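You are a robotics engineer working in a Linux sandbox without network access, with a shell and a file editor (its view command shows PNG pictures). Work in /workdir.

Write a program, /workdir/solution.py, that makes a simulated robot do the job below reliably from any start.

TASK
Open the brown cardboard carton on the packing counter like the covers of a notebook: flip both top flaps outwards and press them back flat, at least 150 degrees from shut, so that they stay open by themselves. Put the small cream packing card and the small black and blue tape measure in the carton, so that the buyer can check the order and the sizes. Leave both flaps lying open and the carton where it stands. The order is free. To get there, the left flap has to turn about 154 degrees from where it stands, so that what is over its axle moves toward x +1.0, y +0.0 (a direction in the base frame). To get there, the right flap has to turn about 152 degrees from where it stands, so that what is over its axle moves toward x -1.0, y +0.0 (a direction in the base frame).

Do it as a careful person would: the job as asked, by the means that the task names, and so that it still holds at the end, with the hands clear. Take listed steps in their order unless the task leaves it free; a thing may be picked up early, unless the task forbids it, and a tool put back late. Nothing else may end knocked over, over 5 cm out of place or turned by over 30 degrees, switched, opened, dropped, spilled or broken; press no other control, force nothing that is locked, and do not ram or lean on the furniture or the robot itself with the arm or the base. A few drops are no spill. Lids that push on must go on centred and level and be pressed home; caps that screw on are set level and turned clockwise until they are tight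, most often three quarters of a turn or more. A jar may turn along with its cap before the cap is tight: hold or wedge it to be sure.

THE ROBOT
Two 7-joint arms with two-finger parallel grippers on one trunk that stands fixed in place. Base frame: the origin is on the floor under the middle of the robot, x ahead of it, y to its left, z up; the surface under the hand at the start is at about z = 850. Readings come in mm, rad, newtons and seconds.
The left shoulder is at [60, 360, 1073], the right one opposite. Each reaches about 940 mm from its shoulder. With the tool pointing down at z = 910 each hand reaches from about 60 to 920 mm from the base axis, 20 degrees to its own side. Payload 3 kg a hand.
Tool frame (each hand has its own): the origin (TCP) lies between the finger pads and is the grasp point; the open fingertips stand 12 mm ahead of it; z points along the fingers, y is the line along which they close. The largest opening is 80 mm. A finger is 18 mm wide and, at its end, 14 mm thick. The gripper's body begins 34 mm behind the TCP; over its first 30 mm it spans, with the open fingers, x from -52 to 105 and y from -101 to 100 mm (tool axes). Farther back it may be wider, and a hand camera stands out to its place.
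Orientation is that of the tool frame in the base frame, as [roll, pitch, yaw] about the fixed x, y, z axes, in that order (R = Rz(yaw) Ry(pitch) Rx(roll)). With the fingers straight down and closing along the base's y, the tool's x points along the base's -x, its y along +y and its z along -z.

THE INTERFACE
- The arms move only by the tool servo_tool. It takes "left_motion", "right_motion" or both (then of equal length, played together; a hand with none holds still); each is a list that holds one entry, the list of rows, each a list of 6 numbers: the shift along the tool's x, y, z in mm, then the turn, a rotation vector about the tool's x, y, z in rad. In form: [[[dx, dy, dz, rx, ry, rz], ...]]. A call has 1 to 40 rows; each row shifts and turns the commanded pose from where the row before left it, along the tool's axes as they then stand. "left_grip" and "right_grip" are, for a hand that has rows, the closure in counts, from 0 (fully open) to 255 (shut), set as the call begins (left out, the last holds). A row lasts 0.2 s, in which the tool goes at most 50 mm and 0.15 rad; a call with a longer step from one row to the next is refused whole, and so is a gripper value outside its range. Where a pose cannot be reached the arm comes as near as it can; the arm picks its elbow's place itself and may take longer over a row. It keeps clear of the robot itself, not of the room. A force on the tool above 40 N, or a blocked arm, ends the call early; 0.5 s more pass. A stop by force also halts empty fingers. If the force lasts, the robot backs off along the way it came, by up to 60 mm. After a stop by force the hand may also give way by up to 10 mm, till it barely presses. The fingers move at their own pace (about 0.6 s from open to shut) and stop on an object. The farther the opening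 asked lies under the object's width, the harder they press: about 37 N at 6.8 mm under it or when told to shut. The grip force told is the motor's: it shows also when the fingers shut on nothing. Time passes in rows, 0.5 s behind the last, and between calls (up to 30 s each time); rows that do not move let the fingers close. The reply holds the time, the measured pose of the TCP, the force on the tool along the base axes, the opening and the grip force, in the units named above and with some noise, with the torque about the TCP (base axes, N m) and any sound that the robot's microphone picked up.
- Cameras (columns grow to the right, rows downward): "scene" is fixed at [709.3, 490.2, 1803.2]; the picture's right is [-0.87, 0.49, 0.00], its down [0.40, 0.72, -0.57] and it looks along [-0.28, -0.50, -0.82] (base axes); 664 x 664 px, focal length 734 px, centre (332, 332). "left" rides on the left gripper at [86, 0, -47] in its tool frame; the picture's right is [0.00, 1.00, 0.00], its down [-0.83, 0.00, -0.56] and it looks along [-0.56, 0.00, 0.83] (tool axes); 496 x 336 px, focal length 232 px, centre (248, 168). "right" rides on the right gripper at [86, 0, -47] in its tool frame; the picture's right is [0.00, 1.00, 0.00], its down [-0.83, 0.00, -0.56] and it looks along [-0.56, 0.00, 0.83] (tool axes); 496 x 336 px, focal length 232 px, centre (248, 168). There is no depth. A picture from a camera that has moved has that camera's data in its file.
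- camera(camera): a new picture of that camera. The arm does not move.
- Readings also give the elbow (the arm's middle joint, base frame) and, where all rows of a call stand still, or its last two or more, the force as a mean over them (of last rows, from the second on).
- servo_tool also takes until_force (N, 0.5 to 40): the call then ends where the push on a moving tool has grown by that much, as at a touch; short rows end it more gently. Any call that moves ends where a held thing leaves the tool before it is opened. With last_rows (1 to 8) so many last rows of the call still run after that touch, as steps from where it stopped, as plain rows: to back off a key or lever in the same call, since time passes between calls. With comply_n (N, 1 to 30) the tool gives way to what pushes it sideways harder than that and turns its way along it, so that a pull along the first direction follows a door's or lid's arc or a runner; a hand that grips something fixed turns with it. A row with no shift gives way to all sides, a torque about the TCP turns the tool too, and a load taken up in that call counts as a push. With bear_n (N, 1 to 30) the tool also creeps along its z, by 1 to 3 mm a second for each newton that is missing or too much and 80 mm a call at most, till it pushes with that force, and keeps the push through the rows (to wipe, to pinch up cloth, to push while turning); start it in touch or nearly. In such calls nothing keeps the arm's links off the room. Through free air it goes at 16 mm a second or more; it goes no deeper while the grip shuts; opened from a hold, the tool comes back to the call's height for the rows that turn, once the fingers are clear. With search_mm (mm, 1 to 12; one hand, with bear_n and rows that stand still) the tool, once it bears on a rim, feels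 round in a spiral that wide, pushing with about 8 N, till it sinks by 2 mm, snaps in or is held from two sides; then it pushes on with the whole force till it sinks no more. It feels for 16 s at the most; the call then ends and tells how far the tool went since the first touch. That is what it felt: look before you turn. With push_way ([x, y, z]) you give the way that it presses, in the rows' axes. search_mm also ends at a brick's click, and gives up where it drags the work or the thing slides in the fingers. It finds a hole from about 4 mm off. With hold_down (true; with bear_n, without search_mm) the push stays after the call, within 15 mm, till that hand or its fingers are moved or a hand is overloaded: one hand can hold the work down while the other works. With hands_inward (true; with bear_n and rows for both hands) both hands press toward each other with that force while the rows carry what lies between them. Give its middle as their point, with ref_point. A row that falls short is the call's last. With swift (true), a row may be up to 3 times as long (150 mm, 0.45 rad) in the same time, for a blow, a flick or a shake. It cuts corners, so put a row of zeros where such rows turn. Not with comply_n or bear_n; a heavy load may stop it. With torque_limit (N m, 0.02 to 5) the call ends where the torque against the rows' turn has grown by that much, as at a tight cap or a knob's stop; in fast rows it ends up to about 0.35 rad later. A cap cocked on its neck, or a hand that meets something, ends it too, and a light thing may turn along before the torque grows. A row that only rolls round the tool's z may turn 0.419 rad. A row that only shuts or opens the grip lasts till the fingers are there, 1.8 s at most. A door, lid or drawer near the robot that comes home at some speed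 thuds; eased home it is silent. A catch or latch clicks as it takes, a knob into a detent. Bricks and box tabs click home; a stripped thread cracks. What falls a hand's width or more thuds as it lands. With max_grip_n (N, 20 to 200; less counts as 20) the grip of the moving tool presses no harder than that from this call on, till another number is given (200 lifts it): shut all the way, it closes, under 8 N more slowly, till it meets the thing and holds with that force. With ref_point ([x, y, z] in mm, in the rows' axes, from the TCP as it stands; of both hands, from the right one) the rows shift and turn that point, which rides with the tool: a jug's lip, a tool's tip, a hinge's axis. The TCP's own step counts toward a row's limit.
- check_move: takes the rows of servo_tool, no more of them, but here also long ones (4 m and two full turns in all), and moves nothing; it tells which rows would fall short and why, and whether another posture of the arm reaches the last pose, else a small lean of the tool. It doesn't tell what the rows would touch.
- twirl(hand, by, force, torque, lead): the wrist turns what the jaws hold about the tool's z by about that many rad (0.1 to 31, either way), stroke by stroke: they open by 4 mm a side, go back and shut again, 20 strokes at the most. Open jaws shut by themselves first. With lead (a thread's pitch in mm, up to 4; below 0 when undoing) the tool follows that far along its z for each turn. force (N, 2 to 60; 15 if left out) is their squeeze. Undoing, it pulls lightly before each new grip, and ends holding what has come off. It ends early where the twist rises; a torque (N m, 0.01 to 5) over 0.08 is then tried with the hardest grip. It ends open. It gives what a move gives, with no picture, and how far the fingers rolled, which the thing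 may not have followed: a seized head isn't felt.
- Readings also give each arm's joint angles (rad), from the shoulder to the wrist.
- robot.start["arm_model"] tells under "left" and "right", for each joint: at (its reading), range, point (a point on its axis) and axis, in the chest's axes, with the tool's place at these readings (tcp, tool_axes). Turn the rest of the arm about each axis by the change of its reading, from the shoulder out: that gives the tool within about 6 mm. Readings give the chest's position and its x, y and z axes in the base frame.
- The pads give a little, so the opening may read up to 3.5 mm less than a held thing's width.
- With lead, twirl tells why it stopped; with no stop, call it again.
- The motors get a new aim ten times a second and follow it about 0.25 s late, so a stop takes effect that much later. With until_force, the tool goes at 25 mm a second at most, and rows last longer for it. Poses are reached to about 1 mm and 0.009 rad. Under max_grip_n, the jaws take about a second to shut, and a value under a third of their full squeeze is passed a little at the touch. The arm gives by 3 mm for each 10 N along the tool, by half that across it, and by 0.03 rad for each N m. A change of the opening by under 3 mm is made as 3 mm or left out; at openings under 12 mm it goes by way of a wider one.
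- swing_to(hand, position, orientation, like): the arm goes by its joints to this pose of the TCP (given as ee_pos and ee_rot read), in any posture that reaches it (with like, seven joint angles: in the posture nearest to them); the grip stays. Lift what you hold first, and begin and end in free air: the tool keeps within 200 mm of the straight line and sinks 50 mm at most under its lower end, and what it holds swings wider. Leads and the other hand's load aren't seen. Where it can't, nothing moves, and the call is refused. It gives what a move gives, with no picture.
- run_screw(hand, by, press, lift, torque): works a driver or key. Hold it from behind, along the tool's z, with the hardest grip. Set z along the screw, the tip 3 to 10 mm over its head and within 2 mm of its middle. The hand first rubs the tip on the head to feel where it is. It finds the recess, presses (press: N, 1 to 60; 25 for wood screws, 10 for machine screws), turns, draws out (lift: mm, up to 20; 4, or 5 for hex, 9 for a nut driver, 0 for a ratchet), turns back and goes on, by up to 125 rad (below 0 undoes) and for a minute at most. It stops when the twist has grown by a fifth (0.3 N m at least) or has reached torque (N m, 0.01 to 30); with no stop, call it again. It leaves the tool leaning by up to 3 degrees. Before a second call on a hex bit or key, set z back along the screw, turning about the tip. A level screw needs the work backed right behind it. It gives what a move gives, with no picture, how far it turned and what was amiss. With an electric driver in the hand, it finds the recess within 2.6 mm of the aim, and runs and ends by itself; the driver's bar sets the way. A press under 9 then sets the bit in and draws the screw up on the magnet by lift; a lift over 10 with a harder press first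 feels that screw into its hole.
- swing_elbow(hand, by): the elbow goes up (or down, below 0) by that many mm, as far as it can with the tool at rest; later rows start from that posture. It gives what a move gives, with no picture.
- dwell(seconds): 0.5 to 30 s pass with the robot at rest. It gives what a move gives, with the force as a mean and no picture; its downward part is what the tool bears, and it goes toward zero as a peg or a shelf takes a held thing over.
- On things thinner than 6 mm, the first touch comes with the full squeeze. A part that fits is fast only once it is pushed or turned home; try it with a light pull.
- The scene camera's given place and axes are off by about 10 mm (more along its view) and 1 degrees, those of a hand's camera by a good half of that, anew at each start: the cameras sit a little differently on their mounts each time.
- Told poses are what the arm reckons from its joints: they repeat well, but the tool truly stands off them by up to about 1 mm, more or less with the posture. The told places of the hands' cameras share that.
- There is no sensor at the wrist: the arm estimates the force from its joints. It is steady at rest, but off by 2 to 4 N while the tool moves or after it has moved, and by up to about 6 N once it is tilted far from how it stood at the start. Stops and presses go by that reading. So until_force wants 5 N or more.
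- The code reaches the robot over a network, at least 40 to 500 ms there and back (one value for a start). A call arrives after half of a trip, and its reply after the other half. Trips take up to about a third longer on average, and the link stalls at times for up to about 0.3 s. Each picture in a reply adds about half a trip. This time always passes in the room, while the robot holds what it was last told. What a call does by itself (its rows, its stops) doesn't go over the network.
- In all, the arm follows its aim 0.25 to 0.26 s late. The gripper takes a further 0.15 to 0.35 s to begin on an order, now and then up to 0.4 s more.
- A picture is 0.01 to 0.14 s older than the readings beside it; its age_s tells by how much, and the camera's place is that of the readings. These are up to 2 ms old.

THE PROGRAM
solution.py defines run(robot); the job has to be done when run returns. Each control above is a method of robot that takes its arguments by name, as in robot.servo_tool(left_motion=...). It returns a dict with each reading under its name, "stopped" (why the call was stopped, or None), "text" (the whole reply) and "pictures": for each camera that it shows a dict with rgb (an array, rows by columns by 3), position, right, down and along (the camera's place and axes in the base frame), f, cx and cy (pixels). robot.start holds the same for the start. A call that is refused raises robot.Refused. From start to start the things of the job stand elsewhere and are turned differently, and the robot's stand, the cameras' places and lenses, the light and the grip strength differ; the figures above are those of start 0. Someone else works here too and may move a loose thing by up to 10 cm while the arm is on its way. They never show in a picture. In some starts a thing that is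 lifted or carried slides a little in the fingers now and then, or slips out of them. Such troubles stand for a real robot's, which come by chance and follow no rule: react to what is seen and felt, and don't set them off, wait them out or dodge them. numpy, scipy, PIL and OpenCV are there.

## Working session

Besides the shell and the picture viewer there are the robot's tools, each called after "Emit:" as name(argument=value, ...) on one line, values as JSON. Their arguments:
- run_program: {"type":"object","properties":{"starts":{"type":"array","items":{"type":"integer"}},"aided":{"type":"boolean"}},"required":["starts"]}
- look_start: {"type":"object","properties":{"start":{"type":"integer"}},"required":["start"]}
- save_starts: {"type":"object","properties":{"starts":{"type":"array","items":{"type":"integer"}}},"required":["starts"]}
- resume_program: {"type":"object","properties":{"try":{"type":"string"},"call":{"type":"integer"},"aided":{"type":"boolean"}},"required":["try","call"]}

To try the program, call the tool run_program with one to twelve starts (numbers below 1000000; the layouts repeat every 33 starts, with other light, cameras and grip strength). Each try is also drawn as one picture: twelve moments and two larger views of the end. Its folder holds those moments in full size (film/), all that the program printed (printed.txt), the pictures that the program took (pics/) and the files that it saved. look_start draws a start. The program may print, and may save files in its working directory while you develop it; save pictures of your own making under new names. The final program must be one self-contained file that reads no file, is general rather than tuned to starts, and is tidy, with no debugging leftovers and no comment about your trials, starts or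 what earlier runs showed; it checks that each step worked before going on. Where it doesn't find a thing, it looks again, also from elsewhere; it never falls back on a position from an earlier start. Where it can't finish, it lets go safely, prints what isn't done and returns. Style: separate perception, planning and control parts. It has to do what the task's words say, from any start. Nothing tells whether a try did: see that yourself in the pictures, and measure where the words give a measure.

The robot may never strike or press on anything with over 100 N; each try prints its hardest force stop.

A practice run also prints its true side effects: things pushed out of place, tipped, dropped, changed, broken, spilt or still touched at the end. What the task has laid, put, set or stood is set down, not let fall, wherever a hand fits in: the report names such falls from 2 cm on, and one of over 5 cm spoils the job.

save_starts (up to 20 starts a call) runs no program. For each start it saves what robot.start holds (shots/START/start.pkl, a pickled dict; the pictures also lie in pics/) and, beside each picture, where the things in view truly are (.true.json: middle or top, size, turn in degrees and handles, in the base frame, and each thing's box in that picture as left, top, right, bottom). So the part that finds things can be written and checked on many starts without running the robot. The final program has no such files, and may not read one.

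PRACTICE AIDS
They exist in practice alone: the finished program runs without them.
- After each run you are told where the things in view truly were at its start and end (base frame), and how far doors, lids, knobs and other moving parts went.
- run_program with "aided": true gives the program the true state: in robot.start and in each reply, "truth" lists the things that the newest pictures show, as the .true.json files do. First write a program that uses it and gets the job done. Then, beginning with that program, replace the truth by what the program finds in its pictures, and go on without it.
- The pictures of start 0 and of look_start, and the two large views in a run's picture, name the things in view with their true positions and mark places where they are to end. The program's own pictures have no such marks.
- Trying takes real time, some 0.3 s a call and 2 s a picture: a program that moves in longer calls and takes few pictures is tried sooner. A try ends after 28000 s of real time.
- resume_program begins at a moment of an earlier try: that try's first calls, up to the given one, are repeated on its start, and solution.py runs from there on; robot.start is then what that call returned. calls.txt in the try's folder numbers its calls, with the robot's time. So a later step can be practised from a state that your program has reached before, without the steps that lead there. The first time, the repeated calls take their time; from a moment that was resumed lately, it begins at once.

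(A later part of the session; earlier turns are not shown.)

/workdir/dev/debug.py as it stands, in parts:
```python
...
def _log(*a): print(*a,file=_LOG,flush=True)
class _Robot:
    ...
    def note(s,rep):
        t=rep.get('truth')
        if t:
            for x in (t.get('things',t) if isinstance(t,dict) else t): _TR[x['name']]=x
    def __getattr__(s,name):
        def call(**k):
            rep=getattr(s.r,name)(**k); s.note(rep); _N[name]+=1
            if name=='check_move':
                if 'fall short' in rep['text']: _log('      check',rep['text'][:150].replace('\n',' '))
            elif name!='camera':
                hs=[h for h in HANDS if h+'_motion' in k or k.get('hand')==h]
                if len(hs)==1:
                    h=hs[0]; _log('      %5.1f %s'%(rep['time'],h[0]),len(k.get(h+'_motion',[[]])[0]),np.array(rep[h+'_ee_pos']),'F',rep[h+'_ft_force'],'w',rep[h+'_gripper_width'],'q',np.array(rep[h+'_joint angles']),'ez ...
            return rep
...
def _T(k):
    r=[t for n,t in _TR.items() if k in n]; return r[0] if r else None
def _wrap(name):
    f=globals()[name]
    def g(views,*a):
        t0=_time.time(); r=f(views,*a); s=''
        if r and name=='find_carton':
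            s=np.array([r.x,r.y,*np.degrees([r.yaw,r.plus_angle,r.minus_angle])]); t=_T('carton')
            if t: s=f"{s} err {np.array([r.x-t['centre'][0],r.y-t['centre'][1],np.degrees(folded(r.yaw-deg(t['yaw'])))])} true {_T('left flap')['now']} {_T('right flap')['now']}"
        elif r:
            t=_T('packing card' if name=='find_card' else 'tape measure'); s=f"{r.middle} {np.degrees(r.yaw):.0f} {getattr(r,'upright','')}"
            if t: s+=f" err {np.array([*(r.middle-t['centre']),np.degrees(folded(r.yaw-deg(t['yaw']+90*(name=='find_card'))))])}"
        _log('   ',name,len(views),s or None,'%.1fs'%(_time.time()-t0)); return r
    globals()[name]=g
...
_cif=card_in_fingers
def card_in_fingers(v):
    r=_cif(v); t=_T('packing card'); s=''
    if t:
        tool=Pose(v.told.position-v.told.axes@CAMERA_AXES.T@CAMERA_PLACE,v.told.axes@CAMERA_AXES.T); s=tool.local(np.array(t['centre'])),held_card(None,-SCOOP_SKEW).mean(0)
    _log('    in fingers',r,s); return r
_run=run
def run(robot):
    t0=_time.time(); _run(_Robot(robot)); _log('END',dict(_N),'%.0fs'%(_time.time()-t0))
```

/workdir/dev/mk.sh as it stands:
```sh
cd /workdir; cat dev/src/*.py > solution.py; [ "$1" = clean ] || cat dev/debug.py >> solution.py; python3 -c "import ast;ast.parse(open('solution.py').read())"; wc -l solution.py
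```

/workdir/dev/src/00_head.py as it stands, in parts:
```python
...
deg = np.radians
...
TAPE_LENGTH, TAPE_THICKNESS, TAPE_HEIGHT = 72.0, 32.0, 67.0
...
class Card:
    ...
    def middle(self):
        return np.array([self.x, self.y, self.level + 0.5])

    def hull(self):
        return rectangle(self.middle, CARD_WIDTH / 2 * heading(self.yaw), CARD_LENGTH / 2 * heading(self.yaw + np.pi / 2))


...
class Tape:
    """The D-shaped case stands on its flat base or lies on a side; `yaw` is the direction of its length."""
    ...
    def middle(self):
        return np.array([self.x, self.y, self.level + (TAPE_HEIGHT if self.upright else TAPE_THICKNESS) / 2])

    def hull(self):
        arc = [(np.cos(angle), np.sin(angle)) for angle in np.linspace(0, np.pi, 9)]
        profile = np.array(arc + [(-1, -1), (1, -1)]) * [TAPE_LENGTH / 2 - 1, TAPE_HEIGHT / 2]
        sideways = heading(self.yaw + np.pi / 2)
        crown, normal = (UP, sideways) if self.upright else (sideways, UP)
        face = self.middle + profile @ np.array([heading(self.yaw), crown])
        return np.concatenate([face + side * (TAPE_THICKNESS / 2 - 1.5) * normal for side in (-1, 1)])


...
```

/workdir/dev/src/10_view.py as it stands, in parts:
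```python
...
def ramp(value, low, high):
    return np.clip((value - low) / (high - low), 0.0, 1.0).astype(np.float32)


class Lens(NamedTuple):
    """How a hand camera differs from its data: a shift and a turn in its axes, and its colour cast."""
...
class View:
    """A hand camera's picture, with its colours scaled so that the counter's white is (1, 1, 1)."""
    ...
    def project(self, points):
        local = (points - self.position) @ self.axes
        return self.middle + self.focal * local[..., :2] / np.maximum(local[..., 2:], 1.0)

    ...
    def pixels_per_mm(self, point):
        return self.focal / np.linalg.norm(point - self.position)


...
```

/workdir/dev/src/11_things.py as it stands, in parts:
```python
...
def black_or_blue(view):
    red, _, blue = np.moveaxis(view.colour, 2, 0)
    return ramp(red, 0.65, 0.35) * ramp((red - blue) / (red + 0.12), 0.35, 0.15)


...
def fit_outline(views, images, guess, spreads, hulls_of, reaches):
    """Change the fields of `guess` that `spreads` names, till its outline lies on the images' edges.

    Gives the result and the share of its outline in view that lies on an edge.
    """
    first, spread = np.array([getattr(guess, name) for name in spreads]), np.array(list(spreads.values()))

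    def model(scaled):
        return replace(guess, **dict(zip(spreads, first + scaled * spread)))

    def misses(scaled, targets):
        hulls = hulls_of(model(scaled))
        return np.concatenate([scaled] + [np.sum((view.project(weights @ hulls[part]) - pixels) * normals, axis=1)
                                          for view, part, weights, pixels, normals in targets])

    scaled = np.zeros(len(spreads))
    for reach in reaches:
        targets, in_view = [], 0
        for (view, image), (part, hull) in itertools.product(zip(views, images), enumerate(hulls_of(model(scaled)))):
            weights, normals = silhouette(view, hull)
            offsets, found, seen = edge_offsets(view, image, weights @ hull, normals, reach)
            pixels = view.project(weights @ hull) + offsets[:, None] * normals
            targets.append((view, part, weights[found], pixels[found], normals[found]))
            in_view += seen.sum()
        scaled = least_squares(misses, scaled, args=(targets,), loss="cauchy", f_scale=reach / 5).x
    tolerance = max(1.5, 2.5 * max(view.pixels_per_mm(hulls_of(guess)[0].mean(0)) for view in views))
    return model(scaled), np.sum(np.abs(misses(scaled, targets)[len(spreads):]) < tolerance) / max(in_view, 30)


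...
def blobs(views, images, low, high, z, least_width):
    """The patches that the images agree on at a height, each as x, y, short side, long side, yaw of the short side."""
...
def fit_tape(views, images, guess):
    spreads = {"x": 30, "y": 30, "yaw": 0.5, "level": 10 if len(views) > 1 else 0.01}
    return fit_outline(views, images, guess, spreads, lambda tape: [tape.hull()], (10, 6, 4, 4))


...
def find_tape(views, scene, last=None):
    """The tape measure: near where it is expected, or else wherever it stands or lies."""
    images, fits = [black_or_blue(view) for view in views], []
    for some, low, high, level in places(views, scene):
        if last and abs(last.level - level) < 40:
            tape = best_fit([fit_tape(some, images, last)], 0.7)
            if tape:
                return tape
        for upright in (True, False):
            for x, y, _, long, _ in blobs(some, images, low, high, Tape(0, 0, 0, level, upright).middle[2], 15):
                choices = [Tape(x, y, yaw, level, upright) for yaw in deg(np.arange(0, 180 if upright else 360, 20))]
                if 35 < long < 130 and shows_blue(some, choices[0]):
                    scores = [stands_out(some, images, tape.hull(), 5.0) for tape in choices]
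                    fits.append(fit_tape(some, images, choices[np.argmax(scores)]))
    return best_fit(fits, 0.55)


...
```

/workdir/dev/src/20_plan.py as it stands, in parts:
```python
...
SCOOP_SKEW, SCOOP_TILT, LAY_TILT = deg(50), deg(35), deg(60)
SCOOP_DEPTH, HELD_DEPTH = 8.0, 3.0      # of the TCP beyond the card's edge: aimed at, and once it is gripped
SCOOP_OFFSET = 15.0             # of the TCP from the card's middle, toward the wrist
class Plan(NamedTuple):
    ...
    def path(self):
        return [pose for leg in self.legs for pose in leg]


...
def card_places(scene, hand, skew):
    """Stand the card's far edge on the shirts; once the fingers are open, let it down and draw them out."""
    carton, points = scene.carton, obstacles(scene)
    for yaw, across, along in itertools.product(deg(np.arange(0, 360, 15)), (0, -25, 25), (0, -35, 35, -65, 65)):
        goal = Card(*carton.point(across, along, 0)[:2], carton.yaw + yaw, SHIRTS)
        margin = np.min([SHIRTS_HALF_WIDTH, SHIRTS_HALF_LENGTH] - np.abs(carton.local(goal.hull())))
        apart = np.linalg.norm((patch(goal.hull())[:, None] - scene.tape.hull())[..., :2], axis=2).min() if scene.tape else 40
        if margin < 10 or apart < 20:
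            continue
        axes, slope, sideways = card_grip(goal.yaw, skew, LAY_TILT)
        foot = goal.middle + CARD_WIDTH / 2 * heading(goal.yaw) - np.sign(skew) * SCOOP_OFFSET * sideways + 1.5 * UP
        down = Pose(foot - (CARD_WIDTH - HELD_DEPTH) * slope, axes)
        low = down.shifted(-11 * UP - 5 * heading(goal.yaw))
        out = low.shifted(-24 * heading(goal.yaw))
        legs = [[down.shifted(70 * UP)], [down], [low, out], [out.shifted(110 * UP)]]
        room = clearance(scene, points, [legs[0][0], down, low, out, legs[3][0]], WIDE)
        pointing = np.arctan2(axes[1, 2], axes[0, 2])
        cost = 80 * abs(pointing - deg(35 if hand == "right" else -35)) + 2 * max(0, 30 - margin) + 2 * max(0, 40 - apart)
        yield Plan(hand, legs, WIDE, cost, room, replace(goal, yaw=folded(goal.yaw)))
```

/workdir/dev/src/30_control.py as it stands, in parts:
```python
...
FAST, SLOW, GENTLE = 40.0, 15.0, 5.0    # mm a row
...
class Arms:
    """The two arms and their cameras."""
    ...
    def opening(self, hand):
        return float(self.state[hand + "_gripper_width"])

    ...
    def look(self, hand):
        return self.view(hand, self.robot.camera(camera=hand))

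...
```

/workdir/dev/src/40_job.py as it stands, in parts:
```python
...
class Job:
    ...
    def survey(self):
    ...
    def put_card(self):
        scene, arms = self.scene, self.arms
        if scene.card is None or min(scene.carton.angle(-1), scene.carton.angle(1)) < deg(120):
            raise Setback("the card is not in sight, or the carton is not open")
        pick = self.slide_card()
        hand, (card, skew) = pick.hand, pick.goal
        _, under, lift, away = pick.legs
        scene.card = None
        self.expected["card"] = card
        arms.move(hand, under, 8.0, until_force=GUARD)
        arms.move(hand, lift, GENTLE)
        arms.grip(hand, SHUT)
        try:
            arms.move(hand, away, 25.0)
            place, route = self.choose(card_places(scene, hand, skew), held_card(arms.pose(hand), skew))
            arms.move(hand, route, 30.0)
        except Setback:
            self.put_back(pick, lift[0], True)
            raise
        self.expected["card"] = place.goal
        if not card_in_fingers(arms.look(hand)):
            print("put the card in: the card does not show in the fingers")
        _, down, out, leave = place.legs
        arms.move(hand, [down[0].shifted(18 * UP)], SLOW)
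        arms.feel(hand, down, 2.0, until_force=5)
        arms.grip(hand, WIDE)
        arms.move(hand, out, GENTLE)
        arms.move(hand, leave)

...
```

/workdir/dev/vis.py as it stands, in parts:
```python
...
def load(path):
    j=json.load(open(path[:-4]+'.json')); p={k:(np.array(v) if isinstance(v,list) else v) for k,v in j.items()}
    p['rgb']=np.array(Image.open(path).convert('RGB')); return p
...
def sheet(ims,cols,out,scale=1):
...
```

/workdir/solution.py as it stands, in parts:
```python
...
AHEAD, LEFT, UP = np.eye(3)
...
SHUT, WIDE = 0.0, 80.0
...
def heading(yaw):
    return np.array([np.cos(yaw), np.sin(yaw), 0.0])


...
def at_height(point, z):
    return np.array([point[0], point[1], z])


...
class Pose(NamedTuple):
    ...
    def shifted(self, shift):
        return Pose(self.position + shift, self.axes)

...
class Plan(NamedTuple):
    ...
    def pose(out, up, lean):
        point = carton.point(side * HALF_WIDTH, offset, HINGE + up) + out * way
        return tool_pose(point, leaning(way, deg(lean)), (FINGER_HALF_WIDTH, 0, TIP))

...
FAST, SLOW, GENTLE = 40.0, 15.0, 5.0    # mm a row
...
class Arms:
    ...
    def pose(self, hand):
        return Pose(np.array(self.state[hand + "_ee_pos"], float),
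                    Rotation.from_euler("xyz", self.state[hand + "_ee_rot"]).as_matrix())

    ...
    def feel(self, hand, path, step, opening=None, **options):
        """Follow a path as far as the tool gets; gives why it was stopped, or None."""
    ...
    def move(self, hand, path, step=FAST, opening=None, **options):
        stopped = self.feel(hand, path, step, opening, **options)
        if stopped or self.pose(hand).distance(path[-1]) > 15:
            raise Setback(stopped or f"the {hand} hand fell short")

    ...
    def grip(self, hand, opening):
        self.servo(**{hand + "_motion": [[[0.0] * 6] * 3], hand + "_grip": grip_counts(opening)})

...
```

View /workdir/runs/014_start0/pics/041_left.png

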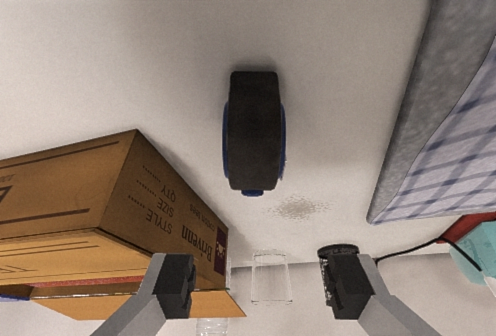

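```bash
cd /workdir; df -h . | tail -1; nproc; python3 - <<'E'
import re
s=open('dev/debug.py').read()
s=s.replace("""            rep=getattr(s.r,name)(**k); s.note(rep); _N[name]+=1
""","""            _N['all']+=1; rep=getattr(s.r,name)(**k); s.note(rep); _N[name]+=1
""")
s=s.replace("_log('      %5.1f %s'%(rep['time'],h[0])","_log('      #%d %5.1f %s'%(_N['all'],rep['time'],h[0])")
s=s.replace("""def _wrap(name):""","""import pickle as _pk, dataclasses as _dc
_REC=[]
_view=Arms.view
def _v(self,hand,reply):
    v=_view(self,hand,reply); v.tag=('%03d_%s'%(_N['all'],hand),hand,self.opening(hand)); v.arms=self; return v
Arms.view=_v
def _plain(x):
    if _dc.is_dataclass(x): return (type(x).__name__,{f.name:_plain(getattr(x,f.name)) for f in _dc.fields(x)})
    return x
def _rec(name,views,a,r):
    _REC.append(dict(fn=name,views=[v.tag+tuple(v.arms.lenses[v.hand]) for v in views],args=[_plain(x) for x in a],res=_plain(r),truth=copy.deepcopy(_TR)))
def _wrap(name):""")
s=s.replace("""t0=_time.time(); r=f(views,*a); s=''""","""t0=_time.time(); r=f(views,*a); s=''; _rec(name,views,a,r)""")
s=s.replace("_log('   ',name,len(views),","_log('   ','[%d]'%(len(_REC)-1),name,len(views),")
s=s.replace("""    r=_cif(v); t""","""    r=_cif(v); _rec('card_in_fingers',[v],[],r); t""")
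s=s.replace("""    t0=_time.time(); _run(_Robot(robot)); _log(""","""    t0=_time.time()
    try: _run(_Robot(robot))
    finally: _pk.dump(_REC,open('rec.pkl','wb'))
    _log(""")
open('dev/debug.py','w').write(s)
E
cat > dev/rp.py <<'E'
import glob,time,sys,pickle,os
os.chdir('/workdir/dev')
exec(''.join(open(f).read() for f in sorted(glob.glob('src/[012]*.py'))))
import vis
np.set_printoptions(precision=1,suppress=True,linewidth=200)
def T(tr,k):
    r=[t for n,t in tr.items() if k in n]; return r[0] if r else None
def unplain(x):
    if isinstance(x,tuple) and len(x)==2 and isinstance(x[1],dict): return globals()[x[0]](**{k:unplain(v) for k,v in x[1].items()})
    return x
def rundir(n): return glob.glob(f'../runs/{n}*')[0] if not os.path.isdir(n) else n
def recs(d): return pickle.load(open(rundir(d)+'/rec.pkl','rb'))
def getviews(d,r): return [View(vis.load(f'{rundir(d)}/pics/{f}.png'),h,o,Lens(m,t)) for f,h,o,m,t in r['views']]
def get(d,i):
    r=recs(d)[i]; return getviews(d,r),[unplain(a) for a in r['args']],r
def draw(v,hulls,col=(0,255,0),im=None,s=2):
    if im is None: im=cv2.resize(np.clip(v.rgb,0,255).astype(np.uint8),None,fx=s,fy=s)
    for h in hulls:
        p=((v.project(h)+.5)*s-.5); cv2.polylines(im,[cv2.convexHull(np.clip(p,-1e4,1e4).astype(np.int32))],True,col,1)
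    return im
E
cat > dev/t4.py <<'E'
exec(open('/workdir/dev/rp.py').read())
v=View(vis.load('../runs/014_start0/pics/041_left.png'),'left',54,Lens())
im=black_or_blue(v)
g=Tape(413,384,deg(164),850,True)
t,s=fit_tape([v],[im],g); print(t,s)
vis.sheet([draw(v,[t.hull()],s=3)[100:700,500:1000],cv2.resize((im*255).astype(np.uint8),None,fx=3,fy=3)[100:700,500:1000]],2,'a.png')
E
python3 dev/t4.py
```

```text
/dev/vda        252G  1.8G   80G   3% /
2
Tape(x=np.float64(413.7538532890785), y=np.float64(391.2996814599023), yaw=np.float64(2.853537772515717), level=np.float64(850.0001289006317), upright=True) 0.52
```

View /workdir/dev/a.png

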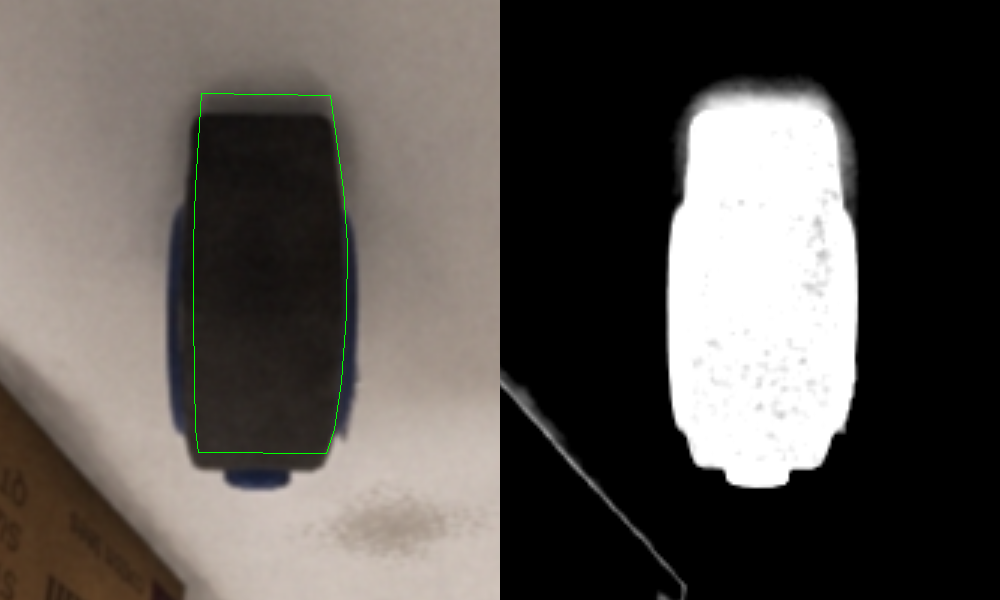

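```bash
cd /workdir; python3 - <<'E'
import json,glob
j=json.load(open(glob.glob('shots/0/pics/*left*.true.json')[0]))
for t in (j if isinstance(j,list) else j.get('things',j)):
    if 'tape' in t['name'] or 'shirt' in t['name'] or 'card' in t['name']: print(t)
E
cat > dev/t4.py <<'E'
exec(open('/workdir/dev/rp.py').read())
ims=[]
for d in ['013_start2','013_start8','013_start17','013_start19','013_start23','013_start29']:
    out,tr=pickle.load(open('../runs/'+d+'/survey.pkl','rb'))
    t=T(tr,'tape measure')
    for c,p,o in out:
        v=View(p,c,o,Lens()); px=v.project(np.array(t['centre'],float))
        if 30<px[0]<466 and 30<px[1]<306 and v.pixels_per_mm(np.array(t['centre']))>0.42:
            x,y=px.astype(int); ims.append(cv2.resize(p['rgb'][y-30:y+30,x-30:x+30],None,fx=3,fy=3,interpolation=cv2.INTER_CUBIC))
vis.sheet(ims[:28],7,'a.png')
E
python3 dev/t4.py
```

```text
{'name': 'packing card', 'centre': [410.0, -320.0, 850.0], 'size': [127.0, 76.0, 1.0], 'yaw': -90.0, 'tilt': 0, 'foot_top_z': [850.0, 851.0]}
{'name': 'unsealed red-marked Brivenn t-shirt carton', 'centre': [520.0, 100.0, 895.0], 'size': [237.0, 370.0, 89.0], 'yaw': -180.0, 'tilt': 0, 'foot_top_z': [850.0, 939.0], 'box': [178, 0, 207, 152]}
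{'name': 'tape measure', 'centre': [413.0, 384.0, 883.0], 'size': [72.0, 32.0, 67.0], 'yaw': -16.0, 'tilt': 1, 'foot_top_z': [850.0, 917.0], 'box': [240, 0, 272, 33]}
{'name': 'bagged t-shirt', 'centre': [518.0, 98.0, 917.0], 'corners': [[423.0, 237.0, 909.0], [419.0, -35.0, 909.0], [613.0, -40.0, 923.0], [621.0, 234.0, 908.0]], 'top_z': 930.0, 'box': [0, 88, 171, 95]}
```

View /workdir/dev/a.png

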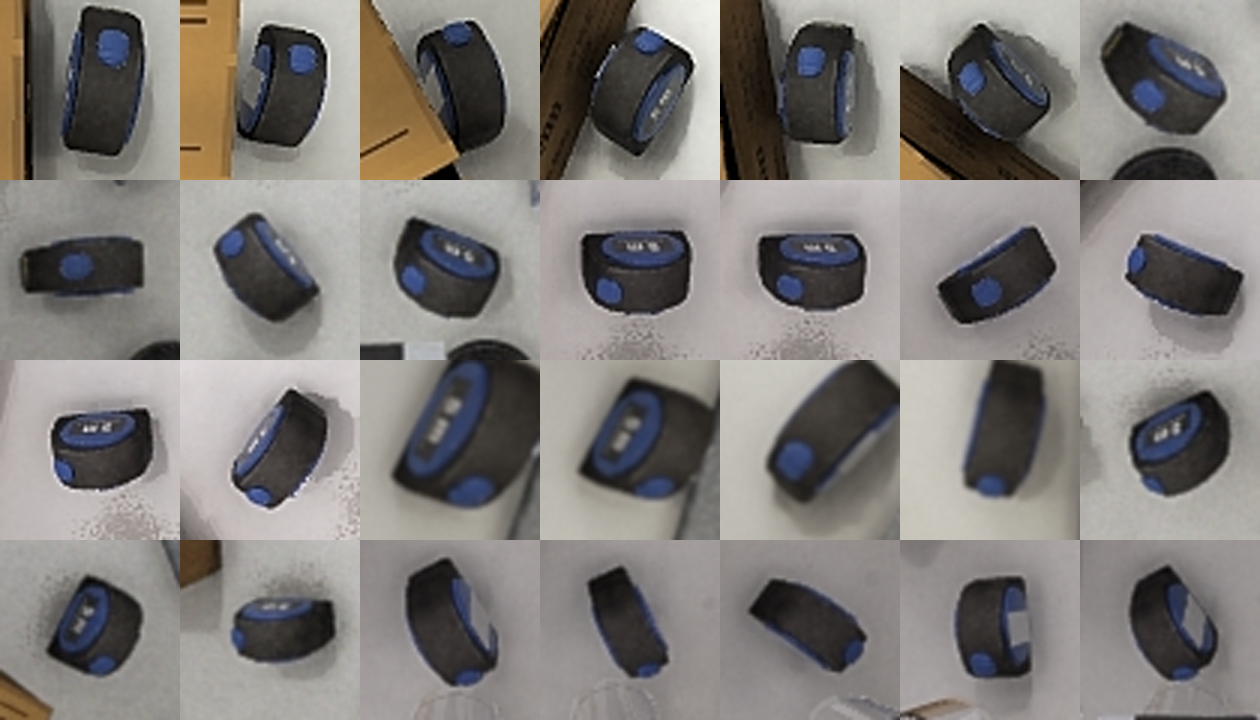

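```bash
cd /workdir; sed -n 144,158p runs/014_start0/calls.txt; cat dev/e10.py | head -80
```

```text
def rot(ax,a): return Rot.from_rotvec(np.array(ax,float)*a).as_matrix()
def open_flap(b,h,name,other):
    c=np.array(b.T('carton')['centre'])
    f=b.T(name); H=np.array(f['pivot']); u=unit((H-c)*[1,1,0]); a0=np.radians(f['now'])
    def at(du,z,t):   # leading corner
        t=np.radians(t); R=frame(u*np.sin(t)-UP*np.cos(t),u); return (H+u*du+UP*z-R[:,2]*12-R[:,0]*9,R)
    ze=114*np.sin(a0)-1.5; ue=-114*np.cos(a0)
    zin=max(ze-7,-3.5); T=30
    hook=ue+(ze-zin)*np.tan(np.radians(T))+2
    b.move(h,[at(ue-9,130,T),at(ue-9,45,T)],tag='above')
    b.move(h,[at(ue-9,zin,T)],mm=8,tag='down')
    b.move(h,[at(hook,zin,T)],mm=4,tag='under'); b.flaps()
    way=[]
    r0=np.hypot(hook,zin); s0=np.degrees(np.arctan2(zin,-hook))
    for a in np.r_[s0+np.array([3,6,10,15,20,26]),np.linspace(s0+34,160,12)]:
        r=np.interp(a-s0,[0,10,25,45,90,160],[r0,r0-0.5,r0-4,r0-12,90,85]); t=np.interp(a,[0,25,90,160],[T,40,30,20])
        way.append(at(-r*np.cos(np.radians(a)),r*np.sin(np.radians(a)),t))
    b.move(h,way[:6],mm=16,tag='arc'); b.flaps()
    b.move(h,way[6:],mm=20,tag='arc')
    b.move(h,[at(88,23,20)],mm=3,tag='press')
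    b.move(h,[at(88,150,20)],mm=30,tag='up')
    b.flaps()
def card(b):
    b.look('scene'); t=b.T('packing card'); print('      card',t['centre'],t['yaw'],t.get('tilt')); return np.array(t['centre']),np.radians(t['yaw'])
def drag(b,k,goal):
    h='right'; D=frame(hd(np.pi)*0.5-UP*0.866,hd(np.pi)); off=-D[:,2]*12+D[:,0]*9
    c=k+[26,0,0]; c[2]=851
    b.move(h,[(c+off+[0,0,70],D),(c+off+[0,0,4],D)],grip=255)
    rep=b.note(b.r.servo_tool(right_motion=[[[0.]*6]*6],bear_n=7,push_way=list(D.T@-UP))); print('   bear',b.pose(h)[0]-off,rep['right_ft_force'],rep['stopped'])
    p,R=b.pose(h)
    b.move(h,[(p+(goal-k)*[1,1,0],R)],mm=8,bear_n=7,push_way=list(D.T@-UP),tag='slide')
    p,R=b.pose(h)
    b.move(h,[(p+[0,0,10],R),(p+[30,0,100],R)])
def cardpose(n,az,t):
    az,t=np.radians([az,t]); e=np.cross(UP,n)
    R0=frame(n*np.cos(az)+e*np.sin(az),n*np.cos(az+np.sign(az)*np.pi/2)+e*np.sin(az+np.sign(az)*np.pi/2)); W=rot(e,t)
    return W@R0,W@n,W@UP

def run(robot):
    b=Bot(robot); h='right'; b.look('scene'); c=np.array(b.T('carton')['centre'])
    p,R=b.pose(h); az=-50; R0,d,m=cardpose(hd(0),az,35); dt=R0.T@d; et=R0.T@np.array([0,1.,0])
    b.move(h,[(p+[0,0,20],R),(p+[10,0,190],R)],mm=25); k,_=card(b); p,R=b.pose(h); rel=R.T@(k-p); print(rel@dt,rel@et)
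    depth=rel@dt+38
    n=hd(np.radians(80)); e=np.cross(UP,n); R,d,m=cardpose(n,az,57)
    F=c*[1,1,0]+[0,0,931]+38*n+15*e; p=F-depth*d
    b.move(h,[(p+[0,0,120],R)],tag='over'); b.move(h,[(p+[0,0,20],R)]); b.move(h,[(p,R)],mm=4,tag='down'); card(b)
    b.grip(h,0,n=2); card(b); b.look(h)
    b.move(h,[(p-25*n,R)],mm=5,tag='out'); card(b)
    b.move(h,[(p-25*n+[0,0,150],R)]); card(b)
    robot.dwell(seconds=3)
```

```bash
cd /workdir; wc -l runs/014_start0/calls.txt; tail -20 runs/014_start0/calls.txt; ls runs/014_start0/film
```

```text
132 runs/014_start0/calls.txt
113 183.0 s camera
114 183.4 s check_move
115 188.1 s servo_tool
116 193.1 s servo_tool
117 194.8 s servo_tool
118 196.7 s servo_tool
119 198.9 s servo_tool
120 200.0 s check_move
121 205.6 s servo_tool
122 205.8 s camera
123 207.4 s servo_tool
124 210.2 s servo_tool
125 212.3 s servo_tool
126 214.7 s servo_tool
127 216.1 s servo_tool
128 216.3 s check_move
129 223.9 s servo_tool
130 226.2 s servo_tool
131 226.5 s camera
132 226.8 s camera
00_0s.png
01_12s.png
02_39s.png
03_54s.png
04_74s.png
05_89s.png
06_109s.png
07_124s.png
08_151s.png
09_170s.png
10_206s.png
11_227s.png
```

```bash
cd /workdir; python3 - <<'E'
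s=open('dev/debug.py').read()
s=s.replace("v.tag=('%03d_%s'%(_N['all'],hand),hand","v.tag=(_N['camera'],hand")
open('dev/debug.py','w').write(s)
s=open('dev/rp.py').read()
s=s.replace("""def getviews(d,r): return [View(vis.load(f'{rundir(d)}/pics/{f}.png'),h,o,Lens(m,t))""","""def picfile(d,n,h):
    fs=sorted(glob.glob(rundir(d)+'/pics/*.png')); return f'{rundir(d)}/pics/000_{h}.png' if n==0 else [f for f in fs if '/000_' not in f][n-1]
def getviews(d,r): return [View(vis.load(picfile(d,f,h)),h,o,Lens(m,t))""")
open('dev/rp.py','w').write(s)
E
cat > dev/x0.py <<'E'
def _card(a,tag):
    rep=a.robot.camera(camera='scene'); t=rep['truth']; t=t.get('things',t) if isinstance(t,dict) else t
    k=[x for x in t if x['name']=='packing card']
    print(tag,k and (k[0]['centre'],k[0]['tilt'],k[0]['foot_top_z']),a.pose('right').position,a.state['right_ft_force'],a.opening('right'))
E
cat > dev/x1.py <<'E'
def run(robot):
    a=Arms(robot); h='right'; p=a.pose(h); _card(a,'hover')
    way=heading(deg(135))
    down=Pose(at_height(p.position,994.5),p.axes)
    a.feel(h,[down],2.0,until_force=5); _card(a,'down')
    a.grip(h,WIDE); _card(a,'open')
    robot.dwell(seconds=2); _card(a,'later')
    low=down.shifted(-11*UP-5*way); a.move(h,[low],GENTLE); _card(a,'low')
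    a.move(h,[low.shifted(-24*way)],GENTLE); _card(a,'out')
    a.move(h,[low.shifted(-24*way+100*UP)]); _card(a,'up')
E
cat > dev/mx.sh <<'E'
cd /workdir; cat dev/src/*.py dev/x0.py dev/$1.py > solution.py
E
sh dev/mx.sh x1
```

```text
(no output)
```

Emit:
resume_program(try="014_start0", call=123, aided=true)

```text
start 0: the program ran to its end; ended at 222 s after 13 calls; force stops 0; side effects: none; picture: runs/015_start0/film.png
truly, at the start (base frame, mm): left flap middle [582.0, 100.0, 952.0], turned to 10.8 degrees (shut 0.0, open 170.0); right flap middle [458.0, 100.0, 954.0], turned to 12.9 degrees (shut 0.0, open 170.0); packing card middle [410.0, -320.0, 850.0], turned -90.0 degrees; unsealed red-marked Brivenn t-shirt carton middle [520.0, 100.0, 895.0], turned -180.0 degrees; tape measure middle [413.0, 384.0, 883.0], turned -16.0 degrees; rubber stamp middle [580.0, -230.0, 889.0], turned -90.0 degrees; lid middle [800.0, 200.0, 1060.0], turned -90.0 degrees; bagged t-shirt middle [518.0, 98.0, 917.0]; ink pad middle [760.0, -220.0, 858.0], turned -90.0 degrees
truly, at the end (base frame, mm): left flap middle [695.0, 100.0, 951.0], turned to 169.6 degrees (shut 0.0, open 170.0); right flap middle [345.0, 100.0, 955.0], turned to 166.0 degrees (shut 0.0, open 170.0); packing card middle [515.0, 106.0, 930.0], turned 18.0 degrees; unsealed red-marked Brivenn t-shirt carton middle [519.0, 100.0, 895.0], turned -180.0 degrees; tape measure middle [413.0, 384.0, 883.0], turned -16.0 degrees; bagged t-shirt middle [517.0, 98.0, 917.0]; bagged t-shirt middle [519.0, 101.0, 892.0]; bagged t-shirt middle [519.0, 104.0, 867.0]; lid middle [800.0, 200.0, 1060.0], turned -90.0 degrees; water bottle middle [800.0, 200.0, 956.0],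 turned -90.0 degrees; tape dispenser middle [810.0, -20.0, 886.0], turned -90.0 degrees; rubber stamp middle [580.0, -230.0, 889.0], turned -90.0 degrees; tumbler middle [800.0, 320.0, 896.0], turned -90.0 degrees; ink pad middle [760.0, -220.0, 858.0], turned -90.0 degrees
truly, parts that move: left flap turns from 0 (shut) to 170 (open) degrees: 10.8 at the start, 10.8 to 169.6 on the way, 169.6 at the end; right flap turns from 0 (shut) to 170 (open) degrees: 12.9 at the start, -0 to 166 on the way, 166 at the end; cash box key turns from 0 (shut) to 90 (open) degrees: 0 at the start, 0 to 0 on the way, 0 at the end; cash box lid turns from 0 (shut) to 105 (open) degrees: -0 at the start, -0 to -0 on the way, -0 at the end; iron heat dial turns from 0 (shut) to 270 (open) degrees: 0 at the start, 0 to 0 on the way, 0 at the end
hover ([511.0, 120.0, 981.0], 60, [946.0, 1016.0]) [ 506.3   94.2 1012.7] [-0.2, 0.3, -2.6] 0.0
down ([510.0, 120.0, 963.0], 59, [928.0, 998.0]) [505.6  94.7 994.7] [1.2, 0.9, 0.0] 0.0
open ([522.0, 107.0, 949.0], 30, [929.0, 969.0]) [505.4  94.6 994.7] [0.0, 1.2, -1.4] 79.9
later ([522.0, 107.0, 949.0], 30, [929.0, 969.0]) [505.4  94.6 994.7] [0.0, 1.2, -1.4] 79.9
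low ([522.0, 105.0, 943.0], 20, [929.0, 956.0]) [510.6  90.8 983.5] [-0.9, 1.1, -2.3] 79.9
out ([515.0, 106.0, 930.0], 0, [929.0, 931.0]) [526.8  73.7 982.9] [0.6, 1.1, -2.4] 79.9
up ([515.0, 106.0, 930.0], 0, [929.0, 931.0]) [ 526.6   73.2 1084.1] [0.1, 0.9, -3.1] 79.9
```

```bash
cd /workdir; cat > dev/x1.py <<'E'
def run(robot):
    a=Arms(robot); h='right'; p=a.pose(h); _card(a,'open'); a.look('right'); a.look('left')
    robot.dwell(seconds=2); _card(a,'later')
    way=heading(deg(135))
    low=p.shifted(-11*UP-5*way); a.move(h,[low],GENTLE); _card(a,'low')
    a.move(h,[low.shifted(-24*way)],GENTLE); _card(a,'out')
E
sh dev/mx.sh x1
```

```text
(no output)
```

Emit:
resume_program(try="014_start0", call=125, aided=true)

```text
start 0: the program ran to its end; ended at 220 s after 9 calls; force stops 0; side effects: packing card was let fall 3 cm into its place; picture: runs/016_start0/film.png
truly, at the start (base frame, mm): left flap middle [582.0, 100.0, 952.0], turned to 10.8 degrees (shut 0.0, open 170.0); right flap middle [458.0, 100.0, 954.0], turned to 12.9 degrees (shut 0.0, open 170.0); packing card middle [410.0, -320.0, 850.0], turned -90.0 degrees; unsealed red-marked Brivenn t-shirt carton middle [520.0, 100.0, 895.0], turned -180.0 degrees; tape measure middle [413.0, 384.0, 883.0], turned -16.0 degrees; rubber stamp middle [580.0, -230.0, 889.0], turned -90.0 degrees; lid middle [800.0, 200.0, 1060.0], turned -90.0 degrees; bagged t-shirt middle [518.0, 98.0, 917.0]; ink pad middle [760.0, -220.0, 858.0], turned -90.0 degrees
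truly, at the end (base frame, mm): left flap middle [695.0, 100.0, 951.0], turned to 169.6 degrees (shut 0.0, open 170.0); right flap middle [345.0, 100.0, 955.0], turned to 166.0 degrees (shut 0.0, open 170.0); packing card middle [518.0, 124.0, 930.0], turned 45.0 degrees; unsealed red-marked Brivenn t-shirt carton middle [519.0, 100.0, 895.0], turned -180.0 degrees; tape measure middle [413.0, 384.0, 883.0], turned -16.0 degrees; bagged t-shirt middle [517.0, 98.0, 917.0]; bagged t-shirt middle [518.0, 101.0, 892.0]; bagged t-shirt middle [519.0, 104.0, 867.0]; water bottle middle [800.0, 200.0, 956.0], turned -90.0 degrees; lid middle [800.0, 200.0, 1060.0], turned -90.0 degrees; tape dispenser middle [810.0, -20.0, 886.0], turned -90.0 degrees; rubber stamp middle [580.0, -230.0, 889.0], turned -90.0 degrees; top packing counter drawer middle [513.0, 150.0, 662.0], slid to 0.0 (shut 0.0, open 488.0); tumbler middle [800.0, 320.0, 896.0], turned -90.0 degrees; ink pad middle [760.0, -220.0, 858.0], turned -90.0 degrees
truly, parts that move: left flap turns from 0 (shut) to 170 (open) degrees: 10.8 at the start, 10.8 to 169.6 on the way, 169.6 at the end; right flap turns from 0 (shut) to 170 (open) degrees: 12.9 at the start, 12.9 to 166 on the way, 166 at the end; top packing counter drawer slides from 0 (shut) to 488 (open) mm: 0 at the start, 0 to 0 on the way, 0 at the end
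open ([518.0, 124.0, 930.0], 0, [929.0, 930.0]) [506.3  94.6 993.8] [-0.7, 1.8, -1.2] 79.9
later ([518.0, 124.0, 930.0], 0, [929.0, 930.0]) [506.3  94.6 993.8] [-0.7, 1.8, -1.2] 79.9
low ([518.0, 124.0, 930.0], 0, [929.0, 930.0]) [509.8  92.1 982.8] [-1.0, 1.3, -2.6] 79.9
out ([518.0, 124.0, 930.0], 0, [929.0, 930.0]) [526.7  73.7 983. ] [-0.1, 1.0, -2.4] 79.9
```

```bash
cd /workdir; python3 - <<'E'
def sub(f,a,b):
    s=open(f).read(); assert s.count(a)==1,(f,a,s.count(a)); open(f,'w').write(s.replace(a,b))
sub('dev/src/00_head.py','side * (TAPE_THICKNESS / 2 - 1.5) * normal','side * TAPE_THICKNESS / 2 * normal')
sub('dev/src/11_things.py','return ramp(red, 0.65, 0.35) * ramp(','return ramp(red, 0.7, 0.2) * ramp(')
sub('dev/src/11_things.py','blobs(some, images, low, high, Tape(0, 0, 0, level, upright).middle[2], 15)','blobs(some, solid, low, high, Tape(0, 0, 0, level, upright).middle[2], 15)')
sub('dev/src/11_things.py','''    images, fits = [black_or_blue(view) for view in views], []
''','''    images, fits = [black_or_blue(view) for view in views], []
    solid = [ramp(image, 0.1, 0.7) for image in images]
''')
sub('dev/src/11_things.py','max(1.5, 2.5 * max(','max(1.5, 3.0 * max(')
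sub('dev/src/20_plan.py','SCOOP_DEPTH, HELD_DEPTH = 8.0, 3.0 ','SCOOP_DEPTH, HELD_DEPTH = 13.0, 6.0')
sub('dev/src/20_plan.py',' * sideways + 1.5 * UP',' * sideways')
sub('dev/src/40_job.py','''        arms.move(hand, [down[0].shifted(18 * UP)], SLOW)
        arms.feel(hand, down, 2.0, until_force=5)
''','''        arms.move(hand, [down[0].shifted(10 * UP)], SLOW)
        arms.feel(hand, [down[0].shifted(-5 * UP)], 1.0, until_force=5)
        arms.move(hand, [arms.pose(hand).shifted(2 * UP)], 1.0)
''')
s=open('dev/debug.py').read()
s=s.replace("_run=run\n",'''_grip=Arms.grip
def _g(self,hand,opening):
    def show(tag):
        rep=self.robot.r.camera(camera='scene'); self.robot.note(rep); _N['camera']+=1; k=_T('packing card'); _log('    card',tag,k['centre'],k['tilt'],k['foot_top_z'])
    card=opening==WIDE and _TR and self.opening(hand)<5
    if card: show('before')
    _grip(self,hand,opening)
    if card: show('after')
Arms.grip=_g
_run=run
''')
open('dev/debug.py','w').write(s)
E
cat > dev/sub.py <<'E'
def sub(f,a,b):
    f='/workdir/dev/'+f; s=open(f).read(); assert s.count(a)==1,(f,a,s.count(a)); open(f,'w').write(s.replace(a,b))
E
cat > dev/t4.py <<'E'
exec(open('/workdir/dev/rp.py').read())
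v=View(vis.load('../runs/014_start0/pics/041_left.png'),'left',54,Lens())
print(fit_tape([v],[black_or_blue(v)],Tape(413,384,deg(164),850,True)))
E
python3 dev/t4.py; cd dev; python3 t1.py | grep carton | cut -c1-200; sh mk.sh
```

```text
(Tape(x=np.float64(417.2039054749768), y=np.float64(388.83239884065546), yaw=np.float64(2.8377821742814726), level=np.float64(850.0000781385635), upright=True), np.float64(0.78))
   carton [-0.4 -0.4  0.2 11.5 12.6] 0.97 card [ 0.7 -0.9  0.5 -0.1] 0.79 tape [ 1.2  1.3 -3.6 -1. ] (True, '0.80')
   carton [ 0.5  1.2  0.  10.7 12.9] 0.86 card [ 1.1  0.9  0.5 -0.1] 1.00 tape [ 2.4  4.1 -3.1  3.5] (True, '0.78')
   carton [ 0.2  0.3 -0.  10.  12.3] 1.00 card [ 0.4  1.   0.5 -0.1] 1.00 tape [ 1.  -0.  -1.7  2.3] (True, '0.66')
   carton [-0.3 -0.3 -0.1  9.2 12.2] 0.92 card [-1.4  0.9  0.5 -0.2] 1.00 tape [ 0.2 -0.7 -5.3  6.5] (True, '0.73')
   carton [ 0.3 -1.2 -0.  10.4 13. ] 0.93 card [-0.3 -0.6  0.5 -0.3] 1.00 tape [ 1.7 -0.8 -2.5  3.6] (True, '0.81')
   carton [ 0.2  0.5 -0.   9.4 12.6] 0.99 card [-0.5  0.2  0.5 -0.1] 1.00 tape [ 0.9 -2.  -0.3  0.3] (True, '0.46')
   carton [-0.1  0.3 -0.1 10.9 13.3] 0.97 card [-0.3 -0.3  0.5 -0.1] 1.00 tape [ 0.8  0.3 -4.  -1. ] (True, '0.80')
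   carton [ 0.5 -0.9 -0.2 10.2 13.1] 0.88 card [-0.4 -1.1  0.5 -0.3] 1.00 tape [-0.6  0.1 -2.9  2.1] (True, '0.84')
   carton [-0.7  0.9 -0.   9.9 13.1] 1.00 card [-1.4  0.7  0.5 -0.1] 0.97 tape [-0.1  1.  -2.9  0.1] (True, '0.51')
   carton [ 0.7 -1.2 -0.1 10.7 12. ] 0.86 card [-0.3 -0.6  0.5 -0.2] 0.99 tape [ 3.  -1.4 -4.1  3.7] (True, '0.75')
   carton [ 0.1 -0.2  0.1 10.3 12.2] 0.99 card [ 0.4 -0.3  0.5 -0.1] 0.94 tape [ 1.1  0.7 -1.8  2.4] (True, '0.89')
   carton [-0.8 -0.8 -0.2 11.  12.3] 0.92 card [-0.3  0.2  0.5  0.1] 1.00 tape [ 1.1 -1.7 -3.2 -1.5] (True, '0.86')
1394 solution.py
```

```bash
cd /workdir/dev; python3 - <<'E'
from sub import sub
sub('src/11_things.py','''    spreads = {"x": 30, "y": 30, "yaw": 0.5, "level": 10 if len(views) > 1 else 0.01}
    return fit_outline(views, images, guess, spreads, ''','''    return fit_outline(views, images, guess, {"x": 30, "y": 30, "yaw": 0.5}, ''')
E
python3 t1.py | grep carton | sed 's/.*tape/tape/'; sh mk.sh
```

```text
tape [ 0.4  0.2  0.5 -0.3] (True, '0.78')
tape [2.  3.5 0.5 4.4] (True, '0.74')
tape [ 1.3 -0.7  0.5  3. ] (True, '0.64')
tape [-1.2 -1.6  0.5  5.2] (True, '0.69')
tape [ 0.6 -1.   0.5  3.6] (True, '0.81')
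tape [ 0.8 -2.4  0.5  0.2] (True, '0.44')
tape [ 0.  -0.4  0.5 -1.4] (True, '0.78')
tape [-0.6  0.1  0.5  1.7] (True, '0.77')
tape [-0.2  0.3  0.5  0.3] (True, '0.53')
tape [ 1.7 -2.9  0.5  1.9] (True, '0.73')
tape [0.8 0.3 0.5 2.4] (True, '0.89')
tape [-0.  -2.5  0.5 -1.2] (True, '0.83')
1393 solution.py
```

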